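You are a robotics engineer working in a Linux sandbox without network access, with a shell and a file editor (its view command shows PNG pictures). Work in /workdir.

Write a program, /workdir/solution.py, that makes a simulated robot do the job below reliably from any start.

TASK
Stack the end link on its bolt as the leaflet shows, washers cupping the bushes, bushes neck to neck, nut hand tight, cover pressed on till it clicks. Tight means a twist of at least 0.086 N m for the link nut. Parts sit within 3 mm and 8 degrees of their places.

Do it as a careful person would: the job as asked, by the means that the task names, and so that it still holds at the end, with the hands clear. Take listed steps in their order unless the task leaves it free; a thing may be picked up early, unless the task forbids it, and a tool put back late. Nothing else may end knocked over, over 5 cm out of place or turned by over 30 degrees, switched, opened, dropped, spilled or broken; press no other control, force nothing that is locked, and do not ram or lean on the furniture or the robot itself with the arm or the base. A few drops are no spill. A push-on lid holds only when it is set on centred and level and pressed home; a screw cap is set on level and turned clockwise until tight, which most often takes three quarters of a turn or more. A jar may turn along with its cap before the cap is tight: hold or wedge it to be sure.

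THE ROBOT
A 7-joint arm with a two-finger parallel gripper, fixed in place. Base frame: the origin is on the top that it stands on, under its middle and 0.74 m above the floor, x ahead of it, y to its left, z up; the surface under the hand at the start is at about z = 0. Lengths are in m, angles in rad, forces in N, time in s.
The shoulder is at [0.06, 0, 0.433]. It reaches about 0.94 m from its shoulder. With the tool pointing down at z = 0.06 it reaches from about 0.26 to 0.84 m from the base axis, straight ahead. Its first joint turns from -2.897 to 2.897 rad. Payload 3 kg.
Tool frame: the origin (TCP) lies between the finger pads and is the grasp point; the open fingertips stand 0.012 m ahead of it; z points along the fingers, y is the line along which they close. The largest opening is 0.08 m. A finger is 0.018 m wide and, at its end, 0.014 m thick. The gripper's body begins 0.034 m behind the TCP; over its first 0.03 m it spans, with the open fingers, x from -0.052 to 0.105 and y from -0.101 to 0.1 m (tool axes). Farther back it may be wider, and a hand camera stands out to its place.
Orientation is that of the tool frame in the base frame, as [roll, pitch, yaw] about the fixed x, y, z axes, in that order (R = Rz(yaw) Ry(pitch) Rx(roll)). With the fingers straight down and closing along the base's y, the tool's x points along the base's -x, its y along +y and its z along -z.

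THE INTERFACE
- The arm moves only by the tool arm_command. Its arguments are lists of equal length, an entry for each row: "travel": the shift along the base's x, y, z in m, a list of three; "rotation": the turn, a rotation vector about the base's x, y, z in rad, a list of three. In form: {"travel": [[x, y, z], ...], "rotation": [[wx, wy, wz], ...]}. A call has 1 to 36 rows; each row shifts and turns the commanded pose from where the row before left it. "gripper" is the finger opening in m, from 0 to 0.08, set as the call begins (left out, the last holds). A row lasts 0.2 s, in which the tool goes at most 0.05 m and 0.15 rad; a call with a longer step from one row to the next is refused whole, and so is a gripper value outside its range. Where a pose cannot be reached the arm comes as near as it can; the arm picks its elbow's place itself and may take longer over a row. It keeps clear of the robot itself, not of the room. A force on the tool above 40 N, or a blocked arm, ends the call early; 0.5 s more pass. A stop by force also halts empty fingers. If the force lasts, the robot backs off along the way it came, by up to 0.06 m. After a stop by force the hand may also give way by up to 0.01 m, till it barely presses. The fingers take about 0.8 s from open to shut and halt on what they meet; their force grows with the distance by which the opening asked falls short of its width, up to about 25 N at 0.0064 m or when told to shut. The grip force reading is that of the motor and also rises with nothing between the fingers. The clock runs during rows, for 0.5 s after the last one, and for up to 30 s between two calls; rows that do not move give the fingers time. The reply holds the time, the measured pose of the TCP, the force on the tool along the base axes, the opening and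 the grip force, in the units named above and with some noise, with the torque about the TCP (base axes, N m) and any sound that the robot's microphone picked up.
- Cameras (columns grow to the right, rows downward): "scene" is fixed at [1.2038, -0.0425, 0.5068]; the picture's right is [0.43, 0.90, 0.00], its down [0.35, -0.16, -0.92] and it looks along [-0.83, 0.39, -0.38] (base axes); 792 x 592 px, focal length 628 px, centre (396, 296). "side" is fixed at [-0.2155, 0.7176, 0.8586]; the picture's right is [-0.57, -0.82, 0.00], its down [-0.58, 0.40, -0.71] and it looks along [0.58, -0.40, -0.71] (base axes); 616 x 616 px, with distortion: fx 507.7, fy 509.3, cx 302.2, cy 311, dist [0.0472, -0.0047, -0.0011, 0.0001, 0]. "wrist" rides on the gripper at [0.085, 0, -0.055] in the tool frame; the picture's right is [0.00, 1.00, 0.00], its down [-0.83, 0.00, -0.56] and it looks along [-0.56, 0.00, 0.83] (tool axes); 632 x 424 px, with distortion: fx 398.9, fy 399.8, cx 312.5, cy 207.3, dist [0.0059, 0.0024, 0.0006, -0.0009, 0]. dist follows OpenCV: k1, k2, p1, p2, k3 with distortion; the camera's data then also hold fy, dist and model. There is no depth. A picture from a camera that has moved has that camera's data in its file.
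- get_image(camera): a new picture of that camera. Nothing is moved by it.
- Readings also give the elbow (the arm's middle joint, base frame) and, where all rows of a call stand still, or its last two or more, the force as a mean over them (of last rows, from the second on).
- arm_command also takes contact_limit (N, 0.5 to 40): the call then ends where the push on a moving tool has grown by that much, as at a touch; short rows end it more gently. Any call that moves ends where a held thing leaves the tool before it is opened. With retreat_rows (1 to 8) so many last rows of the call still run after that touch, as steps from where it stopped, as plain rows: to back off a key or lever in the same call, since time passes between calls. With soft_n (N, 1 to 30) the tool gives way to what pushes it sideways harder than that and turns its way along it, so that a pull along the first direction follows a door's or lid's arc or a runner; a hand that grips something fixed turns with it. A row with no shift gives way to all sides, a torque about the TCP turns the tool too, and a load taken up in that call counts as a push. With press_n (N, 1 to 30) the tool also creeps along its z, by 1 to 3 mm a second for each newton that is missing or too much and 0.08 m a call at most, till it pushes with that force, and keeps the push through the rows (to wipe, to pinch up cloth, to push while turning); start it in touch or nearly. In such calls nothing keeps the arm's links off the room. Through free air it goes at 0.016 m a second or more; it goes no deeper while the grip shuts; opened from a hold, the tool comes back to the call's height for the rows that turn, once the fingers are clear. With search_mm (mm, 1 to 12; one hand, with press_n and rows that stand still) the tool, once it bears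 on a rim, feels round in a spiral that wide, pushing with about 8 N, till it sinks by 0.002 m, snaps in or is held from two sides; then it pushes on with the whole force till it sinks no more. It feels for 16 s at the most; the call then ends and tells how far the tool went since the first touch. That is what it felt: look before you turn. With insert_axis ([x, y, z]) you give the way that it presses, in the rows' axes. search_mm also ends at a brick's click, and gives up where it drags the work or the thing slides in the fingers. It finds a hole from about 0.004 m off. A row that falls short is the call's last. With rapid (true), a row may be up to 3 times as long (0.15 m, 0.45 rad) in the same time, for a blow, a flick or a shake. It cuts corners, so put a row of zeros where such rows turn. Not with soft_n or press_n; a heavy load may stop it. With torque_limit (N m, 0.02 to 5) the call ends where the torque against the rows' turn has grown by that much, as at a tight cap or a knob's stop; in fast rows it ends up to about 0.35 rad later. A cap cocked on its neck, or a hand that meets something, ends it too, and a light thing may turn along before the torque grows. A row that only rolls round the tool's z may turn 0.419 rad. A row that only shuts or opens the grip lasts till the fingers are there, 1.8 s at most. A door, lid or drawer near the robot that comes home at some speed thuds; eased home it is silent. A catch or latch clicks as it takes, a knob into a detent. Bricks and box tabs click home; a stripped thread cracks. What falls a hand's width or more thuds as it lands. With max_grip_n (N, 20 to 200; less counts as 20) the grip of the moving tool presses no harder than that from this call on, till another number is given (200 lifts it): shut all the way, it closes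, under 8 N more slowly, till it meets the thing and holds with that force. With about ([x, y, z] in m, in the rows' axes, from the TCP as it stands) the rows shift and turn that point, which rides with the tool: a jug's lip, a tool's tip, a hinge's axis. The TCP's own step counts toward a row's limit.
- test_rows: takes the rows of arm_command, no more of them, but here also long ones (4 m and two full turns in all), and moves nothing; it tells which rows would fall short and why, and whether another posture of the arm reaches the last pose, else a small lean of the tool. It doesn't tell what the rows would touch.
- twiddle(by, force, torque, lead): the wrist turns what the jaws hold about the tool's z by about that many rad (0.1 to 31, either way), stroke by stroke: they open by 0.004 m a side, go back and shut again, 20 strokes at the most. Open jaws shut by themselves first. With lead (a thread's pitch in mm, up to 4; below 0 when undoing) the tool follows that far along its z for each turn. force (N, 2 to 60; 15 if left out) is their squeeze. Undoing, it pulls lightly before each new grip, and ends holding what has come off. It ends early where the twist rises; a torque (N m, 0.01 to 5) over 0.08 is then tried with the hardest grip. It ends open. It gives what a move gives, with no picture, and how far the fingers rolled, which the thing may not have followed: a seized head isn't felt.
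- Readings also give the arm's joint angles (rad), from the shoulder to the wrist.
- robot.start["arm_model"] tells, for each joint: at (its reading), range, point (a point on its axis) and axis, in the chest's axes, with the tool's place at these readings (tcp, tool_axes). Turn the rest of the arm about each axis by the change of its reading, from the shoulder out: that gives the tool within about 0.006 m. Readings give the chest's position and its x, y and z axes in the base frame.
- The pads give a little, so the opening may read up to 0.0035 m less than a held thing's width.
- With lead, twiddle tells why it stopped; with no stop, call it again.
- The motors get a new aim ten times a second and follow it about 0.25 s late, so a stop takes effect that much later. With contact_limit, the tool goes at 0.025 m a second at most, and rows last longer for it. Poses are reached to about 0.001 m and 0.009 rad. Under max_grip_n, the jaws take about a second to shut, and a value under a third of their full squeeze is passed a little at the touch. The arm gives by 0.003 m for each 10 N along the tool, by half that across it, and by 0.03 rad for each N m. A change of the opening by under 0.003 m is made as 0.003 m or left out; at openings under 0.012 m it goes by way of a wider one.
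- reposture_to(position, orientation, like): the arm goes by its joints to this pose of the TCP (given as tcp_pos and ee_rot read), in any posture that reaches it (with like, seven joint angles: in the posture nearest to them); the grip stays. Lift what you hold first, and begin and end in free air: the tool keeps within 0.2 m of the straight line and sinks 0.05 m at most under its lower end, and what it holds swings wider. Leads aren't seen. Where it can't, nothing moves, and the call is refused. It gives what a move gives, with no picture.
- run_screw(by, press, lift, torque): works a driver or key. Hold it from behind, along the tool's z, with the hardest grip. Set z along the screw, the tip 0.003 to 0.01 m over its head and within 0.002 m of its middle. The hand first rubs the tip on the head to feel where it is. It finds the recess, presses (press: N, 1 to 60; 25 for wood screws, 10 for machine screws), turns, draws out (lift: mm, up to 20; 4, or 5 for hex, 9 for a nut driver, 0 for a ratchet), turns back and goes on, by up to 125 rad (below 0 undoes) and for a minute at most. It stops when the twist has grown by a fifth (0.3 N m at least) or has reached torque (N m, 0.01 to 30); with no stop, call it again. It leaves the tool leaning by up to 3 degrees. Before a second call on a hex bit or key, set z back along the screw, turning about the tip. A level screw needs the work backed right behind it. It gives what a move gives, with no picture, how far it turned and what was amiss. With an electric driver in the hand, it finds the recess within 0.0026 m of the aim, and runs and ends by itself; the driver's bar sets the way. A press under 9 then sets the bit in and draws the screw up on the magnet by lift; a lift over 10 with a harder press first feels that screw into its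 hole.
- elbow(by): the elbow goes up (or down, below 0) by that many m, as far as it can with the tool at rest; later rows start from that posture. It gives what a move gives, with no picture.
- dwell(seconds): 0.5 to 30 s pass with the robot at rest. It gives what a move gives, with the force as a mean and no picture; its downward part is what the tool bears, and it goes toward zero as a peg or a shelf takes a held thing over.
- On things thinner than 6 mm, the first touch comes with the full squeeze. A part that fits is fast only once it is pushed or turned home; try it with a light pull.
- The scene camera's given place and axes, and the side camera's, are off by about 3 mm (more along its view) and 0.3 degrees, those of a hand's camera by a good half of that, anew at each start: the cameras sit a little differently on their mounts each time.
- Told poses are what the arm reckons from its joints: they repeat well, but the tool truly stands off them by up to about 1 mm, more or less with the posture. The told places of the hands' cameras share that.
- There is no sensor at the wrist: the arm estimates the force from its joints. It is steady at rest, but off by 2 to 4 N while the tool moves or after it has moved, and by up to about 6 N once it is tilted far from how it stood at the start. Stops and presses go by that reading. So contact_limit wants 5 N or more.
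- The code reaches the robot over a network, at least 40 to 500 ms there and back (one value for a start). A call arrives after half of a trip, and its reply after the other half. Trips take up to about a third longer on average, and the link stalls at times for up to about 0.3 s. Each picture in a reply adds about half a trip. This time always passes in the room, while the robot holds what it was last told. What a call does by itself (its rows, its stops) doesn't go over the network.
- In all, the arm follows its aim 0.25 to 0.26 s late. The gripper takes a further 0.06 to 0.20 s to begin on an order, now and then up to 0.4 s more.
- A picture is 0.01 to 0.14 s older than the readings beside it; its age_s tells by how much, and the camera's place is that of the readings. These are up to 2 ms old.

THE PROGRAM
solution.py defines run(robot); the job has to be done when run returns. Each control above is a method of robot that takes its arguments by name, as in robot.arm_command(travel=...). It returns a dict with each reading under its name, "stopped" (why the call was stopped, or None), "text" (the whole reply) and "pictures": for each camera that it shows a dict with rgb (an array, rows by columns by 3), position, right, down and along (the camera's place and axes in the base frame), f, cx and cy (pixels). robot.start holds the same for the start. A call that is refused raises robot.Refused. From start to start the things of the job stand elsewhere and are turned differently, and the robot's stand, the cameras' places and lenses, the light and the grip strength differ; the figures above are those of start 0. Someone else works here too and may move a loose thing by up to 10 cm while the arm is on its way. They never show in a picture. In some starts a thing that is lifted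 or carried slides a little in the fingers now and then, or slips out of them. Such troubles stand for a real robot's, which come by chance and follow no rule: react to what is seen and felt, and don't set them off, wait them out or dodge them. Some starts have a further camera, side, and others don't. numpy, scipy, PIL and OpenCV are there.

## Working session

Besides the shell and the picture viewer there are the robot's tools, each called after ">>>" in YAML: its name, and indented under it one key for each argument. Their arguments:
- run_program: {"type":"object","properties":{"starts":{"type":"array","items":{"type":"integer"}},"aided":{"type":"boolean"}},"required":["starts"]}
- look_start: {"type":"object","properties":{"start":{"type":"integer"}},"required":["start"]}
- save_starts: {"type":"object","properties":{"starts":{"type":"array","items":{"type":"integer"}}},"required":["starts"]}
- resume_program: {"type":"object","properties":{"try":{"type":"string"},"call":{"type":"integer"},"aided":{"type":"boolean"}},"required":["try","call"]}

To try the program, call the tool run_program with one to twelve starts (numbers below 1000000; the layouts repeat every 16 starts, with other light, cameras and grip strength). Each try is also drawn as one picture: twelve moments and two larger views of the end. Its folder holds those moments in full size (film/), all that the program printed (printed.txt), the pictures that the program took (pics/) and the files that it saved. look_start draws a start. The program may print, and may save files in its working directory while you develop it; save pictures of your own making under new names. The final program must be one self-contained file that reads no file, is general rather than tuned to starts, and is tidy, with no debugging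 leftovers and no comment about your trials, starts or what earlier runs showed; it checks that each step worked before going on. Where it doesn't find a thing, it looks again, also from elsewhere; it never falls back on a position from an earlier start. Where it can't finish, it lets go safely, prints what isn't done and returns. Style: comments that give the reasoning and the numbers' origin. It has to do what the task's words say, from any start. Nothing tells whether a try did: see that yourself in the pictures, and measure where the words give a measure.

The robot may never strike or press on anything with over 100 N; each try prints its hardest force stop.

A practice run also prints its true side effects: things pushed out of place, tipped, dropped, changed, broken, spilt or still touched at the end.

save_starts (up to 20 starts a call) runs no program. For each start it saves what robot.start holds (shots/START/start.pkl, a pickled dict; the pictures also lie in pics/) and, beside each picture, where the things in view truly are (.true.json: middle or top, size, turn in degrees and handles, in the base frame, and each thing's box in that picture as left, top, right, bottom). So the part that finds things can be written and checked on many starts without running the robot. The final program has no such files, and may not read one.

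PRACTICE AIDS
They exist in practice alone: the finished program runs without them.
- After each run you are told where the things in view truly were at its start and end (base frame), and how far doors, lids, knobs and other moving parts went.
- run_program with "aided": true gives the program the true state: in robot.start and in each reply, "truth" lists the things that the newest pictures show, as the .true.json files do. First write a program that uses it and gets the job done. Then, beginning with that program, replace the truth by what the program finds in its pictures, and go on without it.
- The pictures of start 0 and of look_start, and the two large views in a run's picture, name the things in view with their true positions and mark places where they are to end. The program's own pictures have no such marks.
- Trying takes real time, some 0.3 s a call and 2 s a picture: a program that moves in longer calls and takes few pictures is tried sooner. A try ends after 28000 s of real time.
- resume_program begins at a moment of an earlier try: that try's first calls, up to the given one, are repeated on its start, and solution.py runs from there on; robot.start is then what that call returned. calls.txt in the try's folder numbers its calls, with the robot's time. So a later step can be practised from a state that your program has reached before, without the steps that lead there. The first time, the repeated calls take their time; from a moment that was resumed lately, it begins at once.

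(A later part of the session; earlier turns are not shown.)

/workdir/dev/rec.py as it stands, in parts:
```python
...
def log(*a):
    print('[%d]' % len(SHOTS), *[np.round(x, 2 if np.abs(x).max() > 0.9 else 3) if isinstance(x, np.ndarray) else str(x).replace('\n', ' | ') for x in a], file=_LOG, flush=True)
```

View /workdir/dev/o.png

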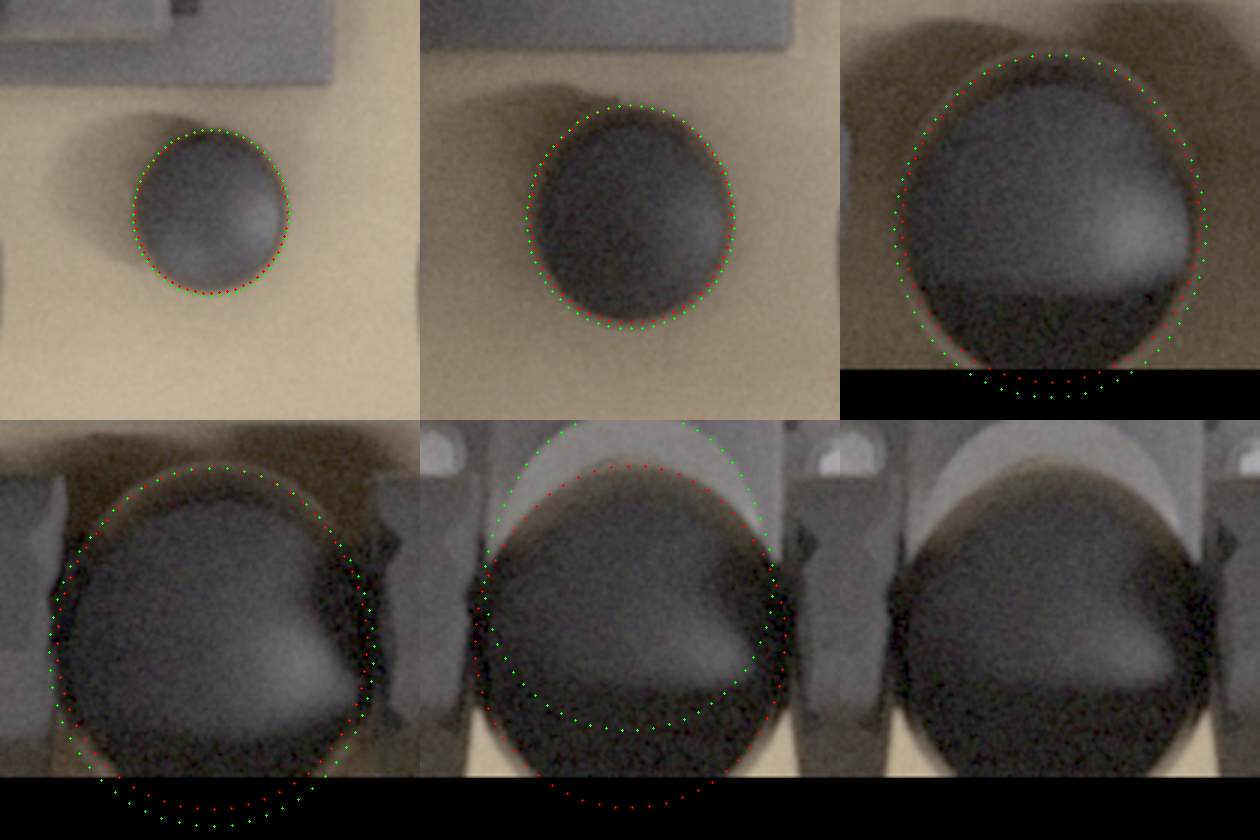

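```bash
cd /workdir; ls runs | cut -c1-3 | uniq -c | tr '\n' ' '; echo; du -sh runs; df -h . | tail -1; cat > dev/t41.py <<'E'
import glob,re
for f in sorted(glob.glob('/workdir/runs/*/log.txt')):
    L=open(f).read().splitlines(); cur=None; out=[]
    for l in L:
        m=re.search(r'plan (\w+)',l)
        if m and 'replan' not in l: cur=m.group(1)
        if cur=='cover' and re.search(r'\] (hold|tip|on bolt cover|search|gripped)',l): out.append(l)
    if out and int(f.split('/')[-2][:3])>=12:
        s=f.split('/')[-2]
        for l in out:
            l=re.sub(r'\s+',' ',l)
            if 'hold' in l: s+=' | '+l.split(']')[0]+'] '+l[l.find('change')+7:]
            elif 'gripped' in l: s+=' | L'+l[l.find('level')+6:].split(' ')[0]
            elif 'on bolt' in l: s+=' | on '+' '.join(l.split('cover ')[1].split(' ')[:1])+' '+l.split('] ')[-1].split(' first')[0]
            elif 'search' in l: s+=' | SEARCH'
        print(s[:260])
E
python3 dev/t41.py
```

```text
      1 002       1 003       1 004       1 005       1 006       1 007       1 008      12 009      12 010       4 011       4 012       6 013      12 014       9 015       8 016      10 017      10 018       1 019       1 020       1 022       1 023       8 024      10 025      10 026 
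5.0G	runs
/dev/vda        252G  6.5G   75G   8% /
012_start64 | L-0.01 | [132] [ 0.619 -0.012 -0.281] [0. 0.004 0. ] 0.79 1.20 stayed 1.20 | [134] [ 0.042 -0.116 0.359] [ 0. 0.004 -0. ] 0.75 1.06 stayed 1.06 | [136] [-0.019 0.148 -0.355] [0. 0.004 0. ] 0.76 1.29 stayed 1.29 | [138] [ 0.299 0.119 -0.246] [0. 0
012_start67 | L-0.40 | [119] [ 0.345 -0.017 0.667] [ 0. 0.002 -0. ] 0.83 1.26 stayed 1.26 | on 0.1 0.90 1.72
014_start80 | L-0.01 | [133] [ 0.289 0.027 -0.523] [-0. 0.004 0. ] 0.77 1.48 stayed 1.48 | on 0.6 0.65 1.04
014_start81 | L-0.01 | [114] [ 1.43 0.08 -0.6 ] [-0. 0.004 0. ] 0.82 1.44 stayed 1.44 | SEARCH | on 2.1 0.80 1.50
014_start83 | L-0.40 | [112] [ 0.643 0.188 -0.531] [-0. 0.008 0. ] 0.78 1.36 stayed 1.36 | on 1.6 0.95 1.79
014_start84 | L-0.01 | [112] [-1.04 0.15 -0.29] [0. 0.006 0. ] 0.85 1.49 stayed 1.49 | on 1.6 0.90 1.52
014_start88 | L-0.01 | [114] [ 0.555 -0.046 -0.27 ] [ 0. 0.009 -0. ] 0.79 1.33 stayed 1.33 | SEARCH | on 0.8 0.86 1.28
014_start89 | L-0.00 | [112] [ 1.12 -0.12 0.03] [-0. 0.003 -0. ] 0.70 1.25 stayed 1.25 | SEARCH | on 1.7 0.64 0.91
014_start90 | L0.50 | [112] [ 0.065 -0.241 0.123] [-0. -0.003 0. ] 0.69 1.20 stayed 1.20 | on 0.9 0.89 1.42
014_start91 | L-0.20 | [112] [0.382 0.064 0.027] [-0. 0.001 0. ] 0.86 1.25 stayed 1.25 | on 0.3 0.72 1.35
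015_start100 | L-0.00 | L0.01
015_start103 | L-0.01
015_start104 | L0.00 | L-0.60
015_start107 | L-0.20 | L0.76
015_start96 | L-0.01 | L-2.64 | L-2.64 | L-2.64 | L-2.64 | L-0.00
015_start98 | L-0.10 | L-3.18 | L-2.65 | L-2.64 | L-2.94 | L-2.64 | L-2.64 | L-0.00
015_start99 | L-0.30 | L-2.94 | L-2.64 | L-3.14
016_start114 | L-0.10 | [102] [ 0.809 0.038 -0.271] [ 0. -0. -0.] 0.80 1.35 stayed 1.35 | on 1.5 0.77 1.26
016_start117 | L0.01 | [112] [-0.175 -0.428 0.017] [-0. 0.005 -0. ] 0.72 1.27 stayed 1.27 | on 1.9 0.83 1.26
016_start119 | L-0.90 | [103] [ 3.44 -0.07 -2.7 ] [ 0. -0.007 -0. ] 0.70 1.59 stayed 0.74 | on 0.3 0.82 1.61
016_start124 | L0.00 | [102] [-0.006 -0.63 -0.652] [-0. 0.006 0. ] 0.82 1.37 stayed 1.37 | on 0.9 0.68 1.25
016_start125 | L0.00 | [109] [ 0.502 0.416 -0.371] [ 0. 0.003 -0. ] 0.75 1.21 stayed 1.21 | on 0.6 0.63 0.95
017_start118 | L-0.00 | [102] [ 0.657 -0.278 0.66 ] [ 0. 0.013 -0. ] 0.75 1.30 stayed 1.30 | on 1.0 0.81 1.11
017_start127 | L0.00 | [102] [-0.824 -0.16 -0.395] [-0. 0.012 -0. ] 0.84 1.46 stayed 1.46 | on 0.7 0.79 1.42
017_start128 | L-0.00 | [112] [ 0.614 0.47 -0.354] [-0. 0.002 0. ] 0.74 1.15 stayed 1.15 | on 1.2 0.60 1.05
017_start129 | L-0.00 | [113] [ 0.411 -0.209 -0.666] [-0. 0.005 -0. ] 0.84 1.53 stayed 1.53 | on 0.6 0.74 1.50
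017_start132 | L-0.00 | [100] [ 0.79 -0.6 -0.99] [-0. 0.005 0. ] 0.81 1.38 stayed 1.38 | on 1.0 0.91 1.50
017_start133 | L0.00 | [100] [ 0.431 0.158 -0.066] [0. 0.012 0. ] 0.80 1.51 stayed 1.51 | on 1.4 0.69 1.03
017_start134 | L-0.00 | [101] [ 0.622 0.116 -0.289] [-0. 0.007 -0. ] 0.76 1.23 stayed 1.23 | on 1.1 0.82 1.11
017_start142 | L0.01 | [110] [ 0.672 -0.016 -0.733] [-0. 0.007 0. ] 0.78 1.77 stayed 1.77 | on 0.4 0.77 1.24
018_start144 | L-0.00 | [101] [0.516 0.068 0.386] [0. 0.007 0. ] 0.79 1.57 stayed 1.57 | on 1.5 0.70 1.28
018_start145 | L-0.00 | [111] [-0.4 -0.02 0.94] [0. 0.01 0. ] 0.77 1.40 stayed 1.40 | on 1.1 0.73 1.46
018_start146 | L-0.09 | [100] [ 0.426 -0.246 -0.687] [0. 0.005 0. ] 0.86 1.40 stayed 1.40 | on 1.0 0.74 1.35
018_start147 | L-0.80 | [111] [ 6.67 -0.21 -3.73] [ 0. 0.216 -0. ] 0.41 1.08 stayed 0.95 | SEARCH | [112] [-2.67 0.19 0.15] [ 0. 0.34 -0. ] 0.73 1.16 stayed 0.64 | on 0.1 0.90 1.65
018_start148 | L-0.00 | [100] [-0.337 -0.205 -0.388] [-0. 0.009 0. ] 0.84 1.38 stayed 1.38 | SEARCH | on 1.0 0.78 1.38
018_start149 | L-0.00 | [113] [0.531 0.296 0.698] [-0. -0. -0.] 0.80 1.54 stayed 1.54 | on 1.6 0.73 1.04
018_start151 | L-0.90 | [120] [ 1.23 -0.25 -0.68] [-0. -0.004 0. ] 0.68 1.74 stayed 1.74 | on 1.3 0.83 1.51
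018_start153 | L-0.00 | [100] [0.806 0.371 0.248] [ 0. 0.005 -0. ] 0.75 1.39 stayed 1.39 | on 1.0 0.66 1.22
018_start158 | L-0.00 | [121] [ 0.67 0.37 -0.92] [-0. 0.007 -0. ] 0.79 1.43 stayed 1.43 | on 0.9 0.78 1.08
024_start160 | L0.00 | L0.01
024_start162 | L-0.10 | L-3.14 | L-2.94 | L-0.00
024_start163 | L-0.30 | L-2.64 | L0.00
024_start168 | L0.00 | L-2.64
024_start170 | L0.50 | L0.00
024_start174 | L-0.00 | L-1.91 | L-2.64 | L-2.65 | L0.00
026_start190 | L-0.00 | [113] [ 0.059 -0.108 0.199] [0. 0.011 0. ] 0.79 1.32 stayed 1.32 | on -0.1 0.92 1.36
026_start191 | L-0.00 | [102] [ 0.513 -0.172 -0.454] [-0. 0.009 -0. ] 0.74 1.05 stayed 1.05 | on 1.0 0.72 1.33
026_start192 | L0.00 | [103] [ 0.109 -0.087 -0.248] [ 0. 0.009 -0. ] 0.69 1.33 stayed 1.33 | on 0.7 0.67 0.93
026_start193 | L-0.00 | [111] [ 0.092 -0.178 -0.165] [0. 0.005 0. ] 0.82 1.41 stayed 1.41 | on 0.6 0.75 1.44
026_start194 | L-0.10 | [113] [-0.398 0.057 -0.106] [0. 0.017 0. ] 0.85 1.38 stayed 1.38 | SEARCH | on 1.0 0.93 1.47
026_start195 | L-0.80 | [127] [-2.29 -0.18 7.25] [-0. 0.155 -0. ] 0.44 1.06 stayed 0.68 | on 3.4 0.50 0.39
026_start197 | L-0.00 | [113] [ 0.96 0.2 -0.1 ] [ 0. 0.009 -0. ] 0.79 1.45 stayed 1.45 | on 0.8 0.68 1.01
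026_start199 | L-0.90 | [102] [ 2.49 -0.04 -1.79] [ 0. -0.002 -0. ] 0.68 1.41 stayed 1.41 | on 1.7 0.88 1.52
026_start201 | L-0.00 | [103] [-0.038 0.119 0.002] [-0. 0.014 0. ] 0.66 1.27 stayed 1.27 | SEARCH | on 1.4 0.61 0.88
026_start206 | L0.10 | [111] [0.058 0.209 0.087] [-0. 0.003 -0. ] 0.70 1.49 stayed 1.49 | on 1.2 0.83 1.21
```

```bash
cd /workdir; grep -n -B12 -A8 "passed its limit" runs/026_start190/log.txt | cut -c1-220; cat runs/026_start190/printed.txt | tail
```

```text
126-[96] look 1 nut [606.22 397.2    5.96] [-1.04 -0.31  2.71] [0. 0. 1.] 1.00 2.33
127-[97] look 2 nut [606.23 396.86   6.7 ] [ 0.012 -0.338  0.735] [0. 0. 1.] 1.00 2.24
128-[97] replan twist 0.8 lean 0.00 gap 73
129-[98] look 3 nut [606.22 397.64   5.41] [-0.01  0.78 -1.29] [0. 0. 1.] 1.00 2.06
130-[98] gripped 0.0163 32.4 [-0.16 -0.    9.49] level -0.00 [0.2, -0.2, 1.3]
131-[100] hold [-0.16 -0.    9.49] change [0.24  0.136 0.37 ] [-0.    -0.001  0.002] 0.81 2.28 stayed 2.28
132-[100] line [ 0.122 -0.319] 0.71
133-[100] reply 777.5 [350.3 289.3 192.3] None stopped in row 6: the force on the tool changed by as much as was asked; the commanded pose now lies on the ro [-0.2, -0.8, 1.1] 0.0163
134-[100] tip [-0.16 -0.1  -1.67] [-0.2, -0.8, 1.1]
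135-[102] on bolt nut 7.9 [ 0.015 -0.001] 0.61 1.97 first 0.45 0.52
136-[102] twiddle [350.1 289.8 188.2] [1.312, 0.157, -0.478, 2.683, 0.264, 0.33, 1.899] fingers rolled: 20.001 | strokes: 7 [0.06, 0.29, 0.05] 0.0294
137-[104] on bolt nut 2.5 [-0.687  0.345] 0.59 1.78 first 0.52 0.64
138:[104] reply 961.4 [350.2 289.8 182.3] None the force on the tool passed its limit at 40 N (the readings are from after the stop); the commanded pose is n [-0.1, 0.0, -0.5] 0.0167
139-[104] twiddle [350.2 289.8 182.3] [1.215, 0.171, -0.384, 2.686, 0.199, 0.3, 0.143] fingers rolled: 14.626 | strokes: 6 [-0.13, -0.09, 0.09] 0.0167
140-[106] on bolt nut -0.6 [-0.064  0.29 ] 0.62 1.87 first 0.60 1.53
141-[106] reply 999.2 [350.8 288.9 182.7] None the twist at the wrist rose to the torque asked for [0.6, 0.7, -0.9] 0.0308
142-[106] twiddle [350.8 288.9 182.7] [0.808, 0.155, -0.024, 2.688, 0.005, 0.298, -1.805] fingers rolled: 0.367 | strokes: 2 | stopped: the twist at the wrist rose to the torque asked for [-0.08, -0.04, -0.03] 0.0308
143-[108] on bolt nut -0.7 [-0.157  0.214] 0.64 1.88 first 0.60 1.59
144-[108] plan cover 1 [0.321 0.398 0.007] twist 0.3 lean 0.00 gap 19 [95. 82. 62. 45. 32. 27. 27.] 1017.2
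145-[109] look 1 cover [321.07 396.88   8.76] [ 0.02 -0.63  1.64] [0. 0. 1.] 1.00 1.89
146-[110] look 2 cover [320.83 396.38   9.96] [-0.24 -0.49  1.2 ] [0. 0. 1.] 1.00 1.74
Done: the link is stacked, the nut is tight and the cover has clicked.
```

```bash
cd /workdir; grep -l "passed its limit" runs/0{14,15,16,17,18,24,26}*/log.txt; grep -h "twiddle" runs/0{18,26}*/log.txt | sed -E 's/\[[-0-9., ]+\] fingers/fingers/; s/the twist at the wrist rose to the torque asked for/TW/' | cut -c1-130 | head -70
```

```text
runs/015_start101/log.txt
runs/015_start103/log.txt
runs/016_start127/log.txt
runs/026_start190/log.txt
[111] twiddle [349.9 289.  185.9] fingers rolled: 20.001 | strokes: 7 [-0.09, 0.06, 0.07] 0.0295
[92] twiddle [450.1 289.1 186.6] fingers rolled: 20.001 | strokes: 7 [0.03, -0.1, 0.2] 0.0297
[94] twiddle [449.8 289.5 182.5] fingers rolled: 15.097 | strokes: 8 | stopped: TW [0.01, -0.14, -0.06] 0.0269
[100] twiddle [559.3 148.4 186.7] fingers rolled: 20.001 | strokes: 7 [-0.14, 0.21, -0.14] 0.0276
[102] twiddle [559.9 147.8 183.4] fingers rolled: 16.057 | strokes: 8 [-0.12, -0.05, -0.01] 0.0276
[104] twiddle [558.8 148.7 180.4] fingers rolled: 1.78 | strokes: 4 | stopped: TW [0.17, 0.1, 0.01] 0.0315
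[91] twiddle [452.9  43.4 187.5] fingers rolled: 20.001 | strokes: 7 [0.11, 0.21, 0.1] 0.0297
[93] twiddle [452.8  42.7 182.2] fingers rolled: 15.08 | strokes: 8 | stopped: TW [-0.21, 0.09, 0.08] 0.0276
[100] twiddle [ 499.9 -260.   185.9] fingers rolled: 20.001 | strokes: 7 [-0.01, 0.05, -0.16] 0.0276
[102] twiddle [ 499.7 -259.5  182.4] fingers rolled: 16.057 | strokes: 7 [-0.07, 0.05, -0.03] 0.0268
[104] twiddle [ 500.  -260.3  182.7] fingers rolled: 0.367 | strokes: 2 | stopped: TW [-0.03, 0.18, -0.02] 0.0299
[91] twiddle [558.5 147.1 186. ] fingers rolled: 20.001 | strokes: 7 [0.06, 0.11, -0.14] 0.0295
[93] twiddle [558.4 147.2 183.8] fingers rolled: 15.097 | strokes: 7 | stopped: TW [0.23, 0.13, -0.11] 0.0272
[104] twiddle [500.1 240.  186.8] fingers rolled: 20.001 | strokes: 7 [0.03, -0.25, -0.07] 0.0304
[106] twiddle [499.9 239.6 182.8] fingers rolled: 15.603 | strokes: 9 | stopped: TW [0.15, -0.2, -0.14] 0.0266
[111] twiddle [452.2  42.1 186. ] fingers rolled: 19.722 | strokes: 7 [-0.12, -0.14, -0.05] 0.0278
[113] twiddle [452.5  42.1 183.4] fingers rolled: 15.097 | strokes: 7 | stopped: TW [0.03, -0.17, 0.03] 0.027
[91] twiddle [500.4 239.5 186.1] fingers rolled: 20.001 | strokes: 7 [0.09, 0.27, 0.01] 0.0309
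[93] twiddle [500.3 240.  182.1] fingers rolled: 15.533 | strokes: 7 | stopped: TW [0.18, 0.05, -0.03] 0.0303
[110] twiddle [349.3 289.8 186.1] fingers rolled: 20.001 | strokes: 7 [-0.05, -0.11, 0.13] 0.0298
[112] twiddle [350.3 290.1 183. ] fingers rolled: 16.057 | strokes: 7 [-0.18, 0.01, 0.06] 0.0266
[114] twiddle [349.9 289.7 182.4] fingers rolled: 0.384 | strokes: 2 | stopped: TW [-0.11, 0.05, 0.11] 0.0307
[102] twiddle [350.1 289.8 188.2] fingers rolled: 20.001 | strokes: 7 [0.06, 0.29, 0.05] 0.0294
[104] twiddle [350.2 289.8 182.3] fingers rolled: 14.626 | strokes: 6 [-0.13, -0.09, 0.09] 0.0167
[106] twiddle [350.8 288.9 182.7] fingers rolled: 0.367 | strokes: 2 | stopped: TW [-0.08, -0.04, -0.03] 0.0308
[91] twiddle [290.5 450.1 188.2] fingers rolled: 20.001 | strokes: 7 [-0.03, -0.23, 0.22] 0.0306
[93] twiddle [290.7 449.9 183.9] fingers rolled: 15.376 | strokes: 7 | stopped: TW [-0.12, -0.29, -0.04] 0.0271
[95] twiddle [291.  449.7 183.2] fingers rolled: 0.0 | strokes: 2 | stopped: TW [0.02, -0.37, 0.02] 0.0267
[92] twiddle [450.  289.6 186.3] fingers rolled: 20.001 | strokes: 7 [-0.26, 0.32, -0.04] 0.0296
[94] twiddle [449.8 289.9 182.7] fingers rolled: 15.097 | strokes: 7 | stopped: TW [-0.07, 0.28, -0.13] 0.0274
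[96] twiddle [450.3 289.6 182.6] fingers rolled: 0.367 | strokes: 2 | stopped: TW [0.04, 0.32, 0.04] 0.0307
[100] twiddle [558.8 148.5 185.9] fingers rolled: 20.001 | strokes: 7 [-0.11, 0.28, -0.13] 0.0296
[102] twiddle [558.6 148.5 183. ] fingers rolled: 15.097 | strokes: 7 | stopped: TW [-0.11, 0.04, -0.01] 0.027
[104] twiddle [558.5 148.8 182.3] fingers rolled: 0.384 | strokes: 2 | stopped: TW [-0.14, 0.2, 0.02] 0.0306
[102] twiddle [452.2  42.3 186.9] fingers rolled: 20.001 | strokes: 7 [0.0, -0.09, 0.11] 0.0307
[104] twiddle [452.3  41.9 182.6] fingers rolled: 16.511 | strokes: 7 [-0.05, -0.25, 0.05] 0.0267
[106] twiddle [452.2  41.9 181.9] fingers rolled: 0.035 | strokes: 2 | stopped: TW [-0.03, -0.01, 0.29] 0.0277
[116] twiddle [ 499.8 -259.8  185.4] fingers rolled: 20.001 | strokes: 7 [-0.22, -0.12, -0.03] 0.0296
[118] twiddle [ 499.7 -259.6  182.3] fingers rolled: 16.057 | strokes: 7 [-0.03, -0.04, 0.12] 0.0277
[120] twiddle [ 500.  -259.3  181.9] fingers rolled: 0.384 | strokes: 2 | stopped: TW [-0.12, -0.14, -0.03] 0.0308
[102] twiddle [500.3 239.6 186.4] fingers rolled: 20.001 | strokes: 7 [0.22, -0.18, 0.01] 0.0306
[104] twiddle [500.4 240.  183.1] fingers rolled: 15.603 | strokes: 7 [0.2, 0.0, 0.09] 0.0268
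[106] twiddle [499.9 239.9 182.8] fingers rolled: 0.209 | strokes: 2 | stopped: TW [0.34, -0.12, 0.01] 0.0287
[91] twiddle [452.3  42.6 186.3] fingers rolled: 20.001 | strokes: 7 [-0.3, 0.11, -0.04] 0.0266
[93] twiddle [452.1  42.8 182.2] fingers rolled: 16.057 | strokes: 7 [-0.24, 0.13, 0.03] 0.0266
[95] twiddle [452.7  42.  183.5] fingers rolled: 0.384 | strokes: 2 | stopped: TW [-0.33, 0.05, -0.03] 0.0295
[92] twiddle [500.2 239.7 186.4] fingers rolled: 20.001 | strokes: 7 [0.03, -0.18, 0.15] 0.0308
[94] twiddle [499.8 239.6 182.5] fingers rolled: 16.511 | strokes: 7 [0.02, 0.02, 0.07] 0.0308
[96] twiddle [500.5 239.1 183.1] fingers rolled: 0.035 | strokes: 2 | stopped: TW [0.0, -0.03, 0.14] 0.0276
[91] twiddle [349.8 290.9 186. ] fingers rolled: 20.001 | strokes: 7 [0.16, -0.08, -0.1] 0.0296
[93] twiddle [350.  290.6 183.1] fingers rolled: 15.08 | strokes: 7 | stopped: TW [-0.14, 0.11, 0.05] 0.0273
[95] twiddle [350.6 289.9 182.7] fingers rolled: 0.384 | strokes: 2 | stopped: TW [0.12, 0.18, 0.05] 0.0299
```

```bash
cd /workdir; cat dev/src/50_plan.py
```

```text
# ---------------------------------------------------------------- the table and the hand's way over it

CAMERA = np.array([0.085, 0, -0.055])
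HUB = 0.36       # the hand turns at this height over the bolt; even 0.05 m lower it clears the leaflets
TRANSIT = 0.25   # the spacer, which hangs lowest, passes 0.03 m over the bolt
HOVER = 0.10     # the last stretch of a route comes straight down from this far over its goal
PLAY = 0.011     # the fingers come down this much wider than the part
TWISTS = np.arange(-1.8, 3.46, 0.1)   # the hand's yaw from its bearing, within the last joint's range


def hand_boxes(opening):
    """The hand as boxes: origin and axes in the tool frame, and two corners. y stands for both sides."""
    straight, camera = (np.zeros(3), np.eye(3)), (CAMERA, turn([0, -0.593, 0]))
    return [(*straight, [-0.024, 0, -0.06], [0.024, 0.102, -0.034]),                          # body
            (*straight, [-0.032, 0, -0.155], [0.032, 0.102, -0.055]),
            (*straight, [-0.052, 0, -0.085], [-0.03, 0.018, -0.044]),                         # box opposite the camera
            (*camera, [-0.015, 0, -0.015], [0.015, 0.015, 0.015]),                            # camera
            (*camera, [-0.065, 0, -0.012], [0, 0.009, 0.012]),                                # its strut
            (*straight, [-0.0105, opening / 2, -0.034], [0.0105, opening / 2 + 0.026, -0.008]),   # finger's root
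            (*straight, [-0.009, opening / 2, -0.008], [0.009, opening / 2 + 0.014, 0.012])]      # finger's tip


def hang(leans, boxes):
    """How far these of the hand's boxes reach below the TCP."""
    corners = np.concatenate([origin + grid(*zip(low, high)) @ frame.T for origin, frame, low, high in hand_boxes(0)[boxes]])
    return -(tool_axes(0.0, leans)[..., 2, :] @ corners.T).min(-1)


BODY, FINGERTIP = slice(0, 5), slice(6, 7)


class Bench:
    """What stands on the table, as it was last seen."""

    def __init__(self, views, bolt):
        self.bolt, self.stack_top = bolt, BOLT_HEAD
        self.vice_axes = turn(vice_angle(views, bolt) * UP)
        self.wanted = [shape for shape, _, _ in STACK]
        self.parts, self.ghosts, self.sheets = [], [], []
        self.bad_routes = []   # the routes on which a part couldn't be seen or taken
        self.survey(views)

    def survey(self, views, fallen=None):
        self.board = find_board(views, self.bolt)
        self.table = overhead(views, self.bolt, 0.0, "wood")
        for start, end, back in find_sheets(views, self.bolt, self.table):
            # The first survey has the most views, so a leaflet that still stands where it stood keeps its ends.
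            middle = (start + end) / 2
            if all(np.linalg.norm(np.linspace(*old[:2], 50) - middle, axis=1).min() > 0.02 for old in self.sheets):
                self.sheets.append((start, end, back))
        self.update(views, fallen)
        log("survey", self.board[0], [np.round(s[:2], 3)[:, :2].tolist() for s in self.sheets])  #D
        for p in self.parts: log("   ", p.shape.name, p.position, p.axes[:, 2], "%.2f %.2f" % (p.score, p.merit))  #D

    def update(self, views, fallen=None):
        """Forget the parts whose places show bare, and take in those that the views show anew."""
        for p in self.parts: any(map(p.is_gone, views)) and log("gone", p.shape.name, p.position, "%.2f" % p.trust)  #D
        parts = [part for part in self.parts if not any(map(part.is_gone, views))]
        for new in find_parts(views, self.bolt, self.board, fallen):
            twins = [part for part in parts if np.linalg.norm(part.position - new.position) < 0.015]
            if len(views) == 1 and (np.linalg.norm(new.position - views[0].eye) > 0.25
                                    or any(part.trusted and part.hides(new, views[0]) for part in parts)):
                continue   # one picture can't place it
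            doubtful = len(views) == 1 or any(np.linalg.norm(new.position - ghost) < 0.015 for ghost in self.ghosts)
            if (new.trusted or not doubtful) and not any(twin.trusted or twin.trust > new.trust for twin in twins):
                parts = [part for part in parts if part not in twins] + [new]
                if len(views) == 1: log("new", new.shape.name, new.position, "%.2f %.2f" % (new.score, new.merit))  #D
        self.parts = []
        for part in sorted(parts, key=lambda part: -part.trust):
            if part.trusted or sum(other.shape is part.shape for other in self.parts) < self.wanted.count(part.shape):
                self.parts.append(part)

    def forget(self, part, ghost=True):
        """It has been taken, or it is a ghost: a place where only a clear sight of a part will count from now on."""
        self.parts = [other for other in self.parts if other is not part]
        self.ghosts += [part.position] * ghost

    def failures(self, part):
        return [route for route in self.bad_routes if np.linalg.norm((route.goal - part.position)[:2]) < 0.02]

    def missing(self, shape):
        return max(self.wanted.count(shape) - sum(part.shape is shape and part.trusted for part in self.parts), 0)

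    def choose(self, shape, way):
        """The part to try next: a sure one, as near the right way up as may be, and near the bolt."""
        def rank(part):
            # A part that seemed upside down from afar is looked at closely before another is turned over.
            tilt, distance = round(1 - part.top(way)[2]), np.linalg.norm(part.position - self.bolt)
            return not part.trusted, len(self.failures(part)) > 1, tilt, tilt * part.inspected, distance

        return min((part for part in self.parts if part.shape is shape), key=rank, default=None)

    def free_places(self):
        """The dozen widest patches of bare table at an easy distance from the arm."""
        points, wood = self.table
        bare = (wood > 0.7) & np.any(np.abs((points - self.board[0]) @ self.board[1])[..., :2] > BOARD_HALF, 2)
        width = CELL * cv2.distanceTransform(np.uint8(cv2.medianBlur(np.uint8(bare), 3)), cv2.DIST_L2, 3)
        for part in self.parts:
            width = np.minimum(width, np.linalg.norm(points - part.position, axis=2) - part.shape.radius)
        width[np.abs(np.linalg.norm(points[..., :2] - SHOULDER[:2], axis=2) - 0.55) > 0.17] = 0
        places, widths = [], []
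        while len(places) < 12 and width.max() > 0.03:
            places.append(points.reshape(-1, 3)[np.argmax(width)])
            widths.append(width.max())
            width[np.linalg.norm(points - places[-1], axis=2) < 0.06] = 0
        return np.reshape(places, (-1, 3)), np.array(widths)

    def balls(self, target=None):
        """All but the target part and what it lies on, as balls: rows of x, y, z and radius."""
        def span(half, step):
            return np.linspace(-half, half, int(2 * half / step) + 2)

        middle, axes = self.board
        groups = [(self.bolt + grid([0], [0], np.arange(0.04, BOLT_TOP, 0.004)), 0.005),
                  (self.bolt + grid([0], [0], np.arange(0.03, self.stack_top - 0.004, 0.008)), 0.016),
                  (self.bolt + grid(span(0.056, 0.006), span(0.028, 0.006), [0.006]) @ self.vice_axes.T, 0.005),
                  (self.bolt + grid(span(0.029, 0.007), span(0.02, 0.007), [0.018, 0.028]) @ self.vice_axes.T, 0.005),
                  (middle + grid(span(0.082, 0.01), span(0.057, 0.01), [-0.007]) @ axes.T, 0.008),
                  # The robot's own plate and base.
                  (grid(np.arange(-0.1, 0.135, 0.015), np.arange(-0.123, 0.21, 0.015), [0.087]), 0.014),
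                  (grid([0.045], [0], np.arange(0.18, 0.44, 0.04)), 0.085)]
        pegs = middle + grid([-0.045, 0.045], [-0.032, 0.032], [0.012]) @ axes.T
        groups.append((pegs if target is None else pegs[np.linalg.norm(pegs - target.position, axis=1) > 0.02], 0.007))
        for start, end, back in self.sheets:
            # The face leans back; under its two edges the stand reaches 0.19 m behind the foot line.
            heights = np.linspace(0, SHEET_HEIGHT, 21)
            face = np.outer(heights, UP + back * np.tan(SHEET_LEAN))
            side = [z * UP + depth * back for z in heights
                    for depth in np.arange(z * np.tan(SHEET_LEAN), 0.19 - 0.2 * z, 0.015)]
            feet = np.linspace(start, end, int(np.linalg.norm(end - start) / 0.015) + 2)
            groups += [((feet[:, None] + face).reshape(-1, 3), 0.005), (start + side, 0.005), (end + side, 0.005)]
        groups += [(part.position + part.shape.corners[::6] @ part.axes.T, 0.002)
                   for part in self.parts if part is not target]
        balls = np.concatenate([np.c_[points, np.full(len(points), radius)] for points, radius in groups])
        if target is None:
            return balls
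        higher = balls[:, 2] + balls[:, 3] > target.floor + 0.002
        return balls[higher | (np.linalg.norm(balls[:, :3] - target.position, axis=1) > 0.06)]


def arc(start, end, count):
    """Points from start to end, evenly spaced in bearing, distance from the first joint and height."""
    ends = np.array([(bearing(p), np.linalg.norm(p[:2] - SHOULDER[:2]), p[2]) for p in (start, end)])
    steps = np.linspace(*ends, count)
    return SHOULDER * [1, 1, 0] + steps[:, 1:2] * heading(steps[:, 0]) + steps[:, 2:] * UP


class Route:
    """The hand's poses from over the bolt to over a goal, with the clearance at each."""

    def __init__(self, goal, twist, leans, points, gaps, opening):
        self.goal, self.twist, self.gaps, self.opening = goal, twist, gaps, opening
        self.first_lean, self.lean = leans[0], leans[-1]
        self.poses = list(zip(points, tool_axes(bearing(points.T) + twist, leans)))
        self.axes = self.poses[-1][1]


class Planner:
    """Routes among these balls, for a hand that is open for a thing of this width."""

    def __init__(self, chain, bolt, balls, width):
        self.chain, self.bolt, self.balls, self.opening = chain, bolt, balls, width + PLAY

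    def clearance(self, angles, positions, axes):
        """For each pose, the least gap between the hand, wrist or forearm and the balls."""
        joints, joint_axes, _ = self.chain.forward(angles)
        flange, neck = positions - 0.115 * axes[..., 2], positions - 0.215 * axes[..., 2]
        # The forearm meets the wrist from one side, 0.08 m along the sixth joint's axis.
        elbow, wrist, forearm = joints[:, 3], joints[:, 5], joints[:, 5] + 0.08 * joint_axes[:, 5]
        middles = np.unique(np.round(np.r_[positions, neck, forearm][:, :2] / 0.03), axis=0) * 0.03   # the hand spans 0.11 m
        balls = self.balls[np.linalg.norm(self.balls[:, :2] - middles[:, None], axis=2).min(0) < 0.16 + self.balls[:, 3]]
        local = (balls[:, :3] - positions[:, None]) @ axes
        local[..., 1] = np.abs(local[..., 1])
        gaps = np.inf
        for origin, frame, low, high in hand_boxes(self.opening):
            inside = (local - origin) @ frame
            gaps = np.minimum(gaps, np.linalg.norm(inside - np.clip(inside, low, high), axis=2))
        sight = (positions, positions + axes @ CAMERA, 0.0)   # the camera has to see the grasp
        for start, end, radius in ((flange, neck, 0.047), (neck, wrist, 0.06), (wrist, forearm, 0.06),
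                                   (wrist, elbow, 0.06), (forearm, elbow, 0.055), sight):
            reach, length = balls[:, :3] - start[:, None], (end - start)[:, None]
            share = np.clip(np.sum(reach * length, 2) / np.sum(length ** 2, 2), 0, 1)
            gaps = np.minimum(gaps, np.linalg.norm(reach - share[..., None] * length, axis=2) - radius)
        return (gaps - balls[:, 3]).min(1, initial=1.0)

    def check(self, points, twists, leans):
        """The joints' room and the clearance at each of these poses."""
        twists, leans = np.broadcast_to(twists, len(points)), np.broadcast_to(leans, len(points))
        angles, room = self.chain.solve(points, twists, leans)
        room[points[:, 2] < hang(leans, BODY) + 0.003] = -1   # the table
        axes = tool_axes(bearing(points.T) + twists, leans)
        gap, reached = np.full(len(points), -1.0), np.nonzero(room > 0)[0]
        for first in range(0, len(reached), 60):   # in batches, to spare memory
            some = reached[first:first + 60]
            gap[some] = self.clearance(angles[some], points[some], axes[some])
        return room, gap

    def best(self, goals, twists, leans, cost):
        """The route to the one of these poses that weighs cost, clearance and the joints' room best, or None."""
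        goals, twists, leans, cost = (np.broadcast_to(values, (len(cost),) + shape)[np.isfinite(cost)]
                                      for values, shape in ((goals, (3,)), (twists, ()), (leans, ()), (cost, ())))
        if not len(cost):
            return None
        room, gap = self.check(goals, twists, leans)
        # 0.02 m of clearance is plenty, and so is 0.2 rad to a joint's limit; under 4 mm the hand may brush.
        cost = cost + 3 * (1 - ramp(gap, 0, 0.02)) ** 2 - ramp(gap, -0.002, 0.004) - 0.8 * ramp(room, 0, 0.2)
        cost[(room < 0.04) | (gap < -0.002)] = np.inf
        for k in np.argsort(cost)[:min(np.isfinite(cost).sum(), 60)]:
            hover = goals[k] + HOVER * UP
            # Very near and very far places can't be reached at transit height, so the hand comes down to them
            # aslant. A steep lean can't be held all the way, and is taken up on that last stretch.
            first_lean = np.clip(leans[k], -0.8, 0.5)
            path_leans = np.r_[[first_lean] * 7, np.linspace(first_lean, leans[k], 7), [leans[k]] * 2]
            for limits in ((0, 1), (0.32, 0.76), (0.40, 0.70)):
                reach = np.clip(np.linalg.norm(hover[:2] - SHOULDER[:2]), *limits)
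                gate = at_height(SHOULDER, TRANSIT) + reach * heading(bearing(hover))
                path = np.r_[arc(at_height(self.bolt, TRANSIT), gate, 8), np.linspace(gate, hover, 7)[1:],
                             np.linspace(hover, goals[k], 4)[1:3]]
                path_room, path_gap = self.check(path, twists[k], path_leans)
                if path_room.min() > 0.03 and path_gap.min() > min(gap[k], 0.01) - 0.002:
                    route = Route(goals[k], twists[k], path_leans[:-2], path[:-2], path_gap[:-2], self.opening)
                    route.gap = gap[k]  #D
                    return route
        return None


def level_lean(top, way):
    """The hand's lean that stands a held part upright; top is its upper end's direction in the tool frame.

    Of the leans that do it, this is the one nearest to -0.3, the middle of those that the hand can take.
    """
    period = 2 * np.pi if way else np.pi
    return (np.arctan2(-top[..., 0], -top[..., 2]) + 0.3 + period / 2) % period - period / 2 - 0.3


def fits_bolt(shape, lean):
    """Whether the part can go on the bolt with the hand at this lean. The nut has to be turned there too."""
    return np.abs(lean) < 0.55 if shape is NUT else np.abs(lean + 0.2) < 1.15


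def put_down_lean(level):
    """The lean to let a part go at, so that it comes to stand as near the right way up as may be.

    Up to -1.1 the hand gets within 0.015 m of the table. It leans farther, and so lets go from up to
    0.04 m, only for a part that would else be over 0.5 rad aslant and might tip back.
    """
    return np.clip(level, np.clip(level + 0.5, -1.5, -1.1), 0.5)


def grasp_point(part, leans):
    """Where the TCP takes the part. The fingertips stay 3.3 mm over its floor, which clears the nut's flange."""
    lowest = part.floor + 3.3 * MM + hang(leans, FINGERTIP)
    return part.grip_point + np.multiply.outer(np.maximum(lowest - part.grip_point[2], 0), UP)


def favour(failures, twists, leans, current):
    """A cost that keeps to the current route if it can, shuns a way that failed, and rules it out after two tries."""
    cost, tries = np.zeros((2, len(twists)))
    if current:
        change = np.abs(twists - current.twist)
        cost -= (leans == current.lean) * (change < 0.55) * (1 - 0.5 * change)
    for route in failures:
        cost += 0.5 * (np.abs(twists - route.twist) < 0.8)
        tries += (np.abs(twists - route.twist) < 0.4) & (np.abs(leans - route.lean) < 0.15)
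    return np.where(tries < 2, cost + 1.5 * tries, np.inf)


def plan_grasp(chain, bench, part, way, current=None):
    """The route to take a part by, with little lean and so that it can be stood upright; near the current one if any."""
    twists, leans = grid(TWISTS, np.r_[-9:7, 4.5] / 10).T
    axes = tool_axes(bearing(part.position) + twists, leans)
    # Its pose is sure only after a close look; till then it is taken to stand as it should.
    top = (part.top(way) if part.inspected else UP) @ axes
    level, askew = level_lean(top, way), np.abs(top[:, 1])   # the pads have to lie along its axis
    if part.shape is NUT and part.upright:
        # The nut is taken across two flats, with the tool's x at a corner; the fingers turn it the last bit.
        corner = np.arctan2(part.axes[1, 0], part.axes[0, 0]) - bearing(part.position) - twists
        askew = np.abs((corner + np.pi / 6) % (np.pi / 3) - np.pi / 6)
    cost = np.abs(leans) + 0.2 * (leans != 0) + 4 * askew + 0.05 * np.abs(twists - 0.8)
    cost += np.where(fits_bolt(part.shape, level), 2 * np.maximum(np.abs(level + 0.15) - 0.65, 0),
                     3 + 6 * np.abs(level - put_down_lean(level)))
    cost = np.where(askew > 0.25, np.inf, cost + favour(bench.failures(part), twists, leans, current))
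    planner = Planner(chain, bench.bolt, bench.balls(part), part.shape.width)
    return planner.best(grasp_point(part, leans), twists, leans, cost) or plan_any_grasp(chain, bench, part, current)


def plan_any_grasp(chain, bench, part, current):
    """For a part that has rolled against something: take it by its ends, off centre or with the very fingertips."""
    twists, leans, asides, lifts = grid(TWISTS[::2], np.r_[-9, -7, -5, -3, 0, 3, 4.5, 6] / 10, [-1, 0, 1], [0, 0.5, 1]).T
    axes, goals = tool_axes(bearing(part.position) + twists, leans), grasp_point(part, leans)
    askew = np.abs(axes[..., 1] @ part.axes[:, 2])
    # The fingertips have to pass its middle by 3 mm, or to cover 9 mm of its flat ends.
    highest = part.position[2] + 0.009 + (askew > 0.95) * (part.shape.radius - 0.006)
    goals[:, 2] += lifts * np.maximum(highest - goals[:, 2], 0)
    goals += 0.006 * asides[:, None] * unit(axes[..., 0] * [1, 1, 0])
    cost = np.abs(leans) + 0.3 * np.abs(asides) + 0.5 * lifts + 8 * askew * np.sqrt(np.abs(1 - askew ** 2))
    planner = Planner(chain, bench.bolt, bench.balls(part), part.shape.span - 0.003)
    return planner.best(goals, twists, leans, cost + favour(bench.failures(part), twists, leans, current))


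def plan_to_bolt(chain, bench, shape, lean, twist):
    """The route down onto the bolt, at this twist if it does well; the nut needs room for half a turn clockwise."""
    balls = bench.balls()
    planner = Planner(chain, bench.bolt, balls[np.linalg.norm(balls[:, :2] - bench.bolt[:2], axis=1) > MM], shape.width)
    goal = at_height(bench.bolt, TRANSIT - HOVER)
    room, gap = planner.check(np.tile(goal, (len(TWISTS), 1)), TWISTS, lean)
    bad, sweep = (room < 0.1) | (gap < 0.01), np.pi * (shape is NUT)
    blocked = [end - sweep < TWISTS[0] or bad[(TWISTS <= end) & (TWISTS >= end - sweep)].any() for end in TWISTS]
    cost = np.minimum(5 * np.abs(TWISTS - twist), 1) + 0.05 * np.abs(TWISTS - 0.8)
    return planner.best(goal, TWISTS, lean, np.where(blocked, np.inf, cost))


def plan_put_down(chain, bench, width, lean, height):
    """The route to let a part go over bare table, with the TCP this high if the hand can go so low."""
    places, widths = bench.free_places()
    index, twists = grid(range(len(places)), TWISTS[::2]).T
    places, widths = places[index.astype(int)], widths[index.astype(int)]
    goals = places + max(height, hang(lean, BODY) + 0.004, hang(lean, FINGERTIP) + MM) * UP
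    # 0.08 m is room enough to roll; nearer the bolt it is seen and reached better.
    cost = 30 * np.maximum(0.08 - widths, 0) + 2 * np.linalg.norm(places - bench.bolt, axis=1)
    return Planner(chain, bench.bolt, bench.balls(), width).best(goals, twists, lean, cost)
```

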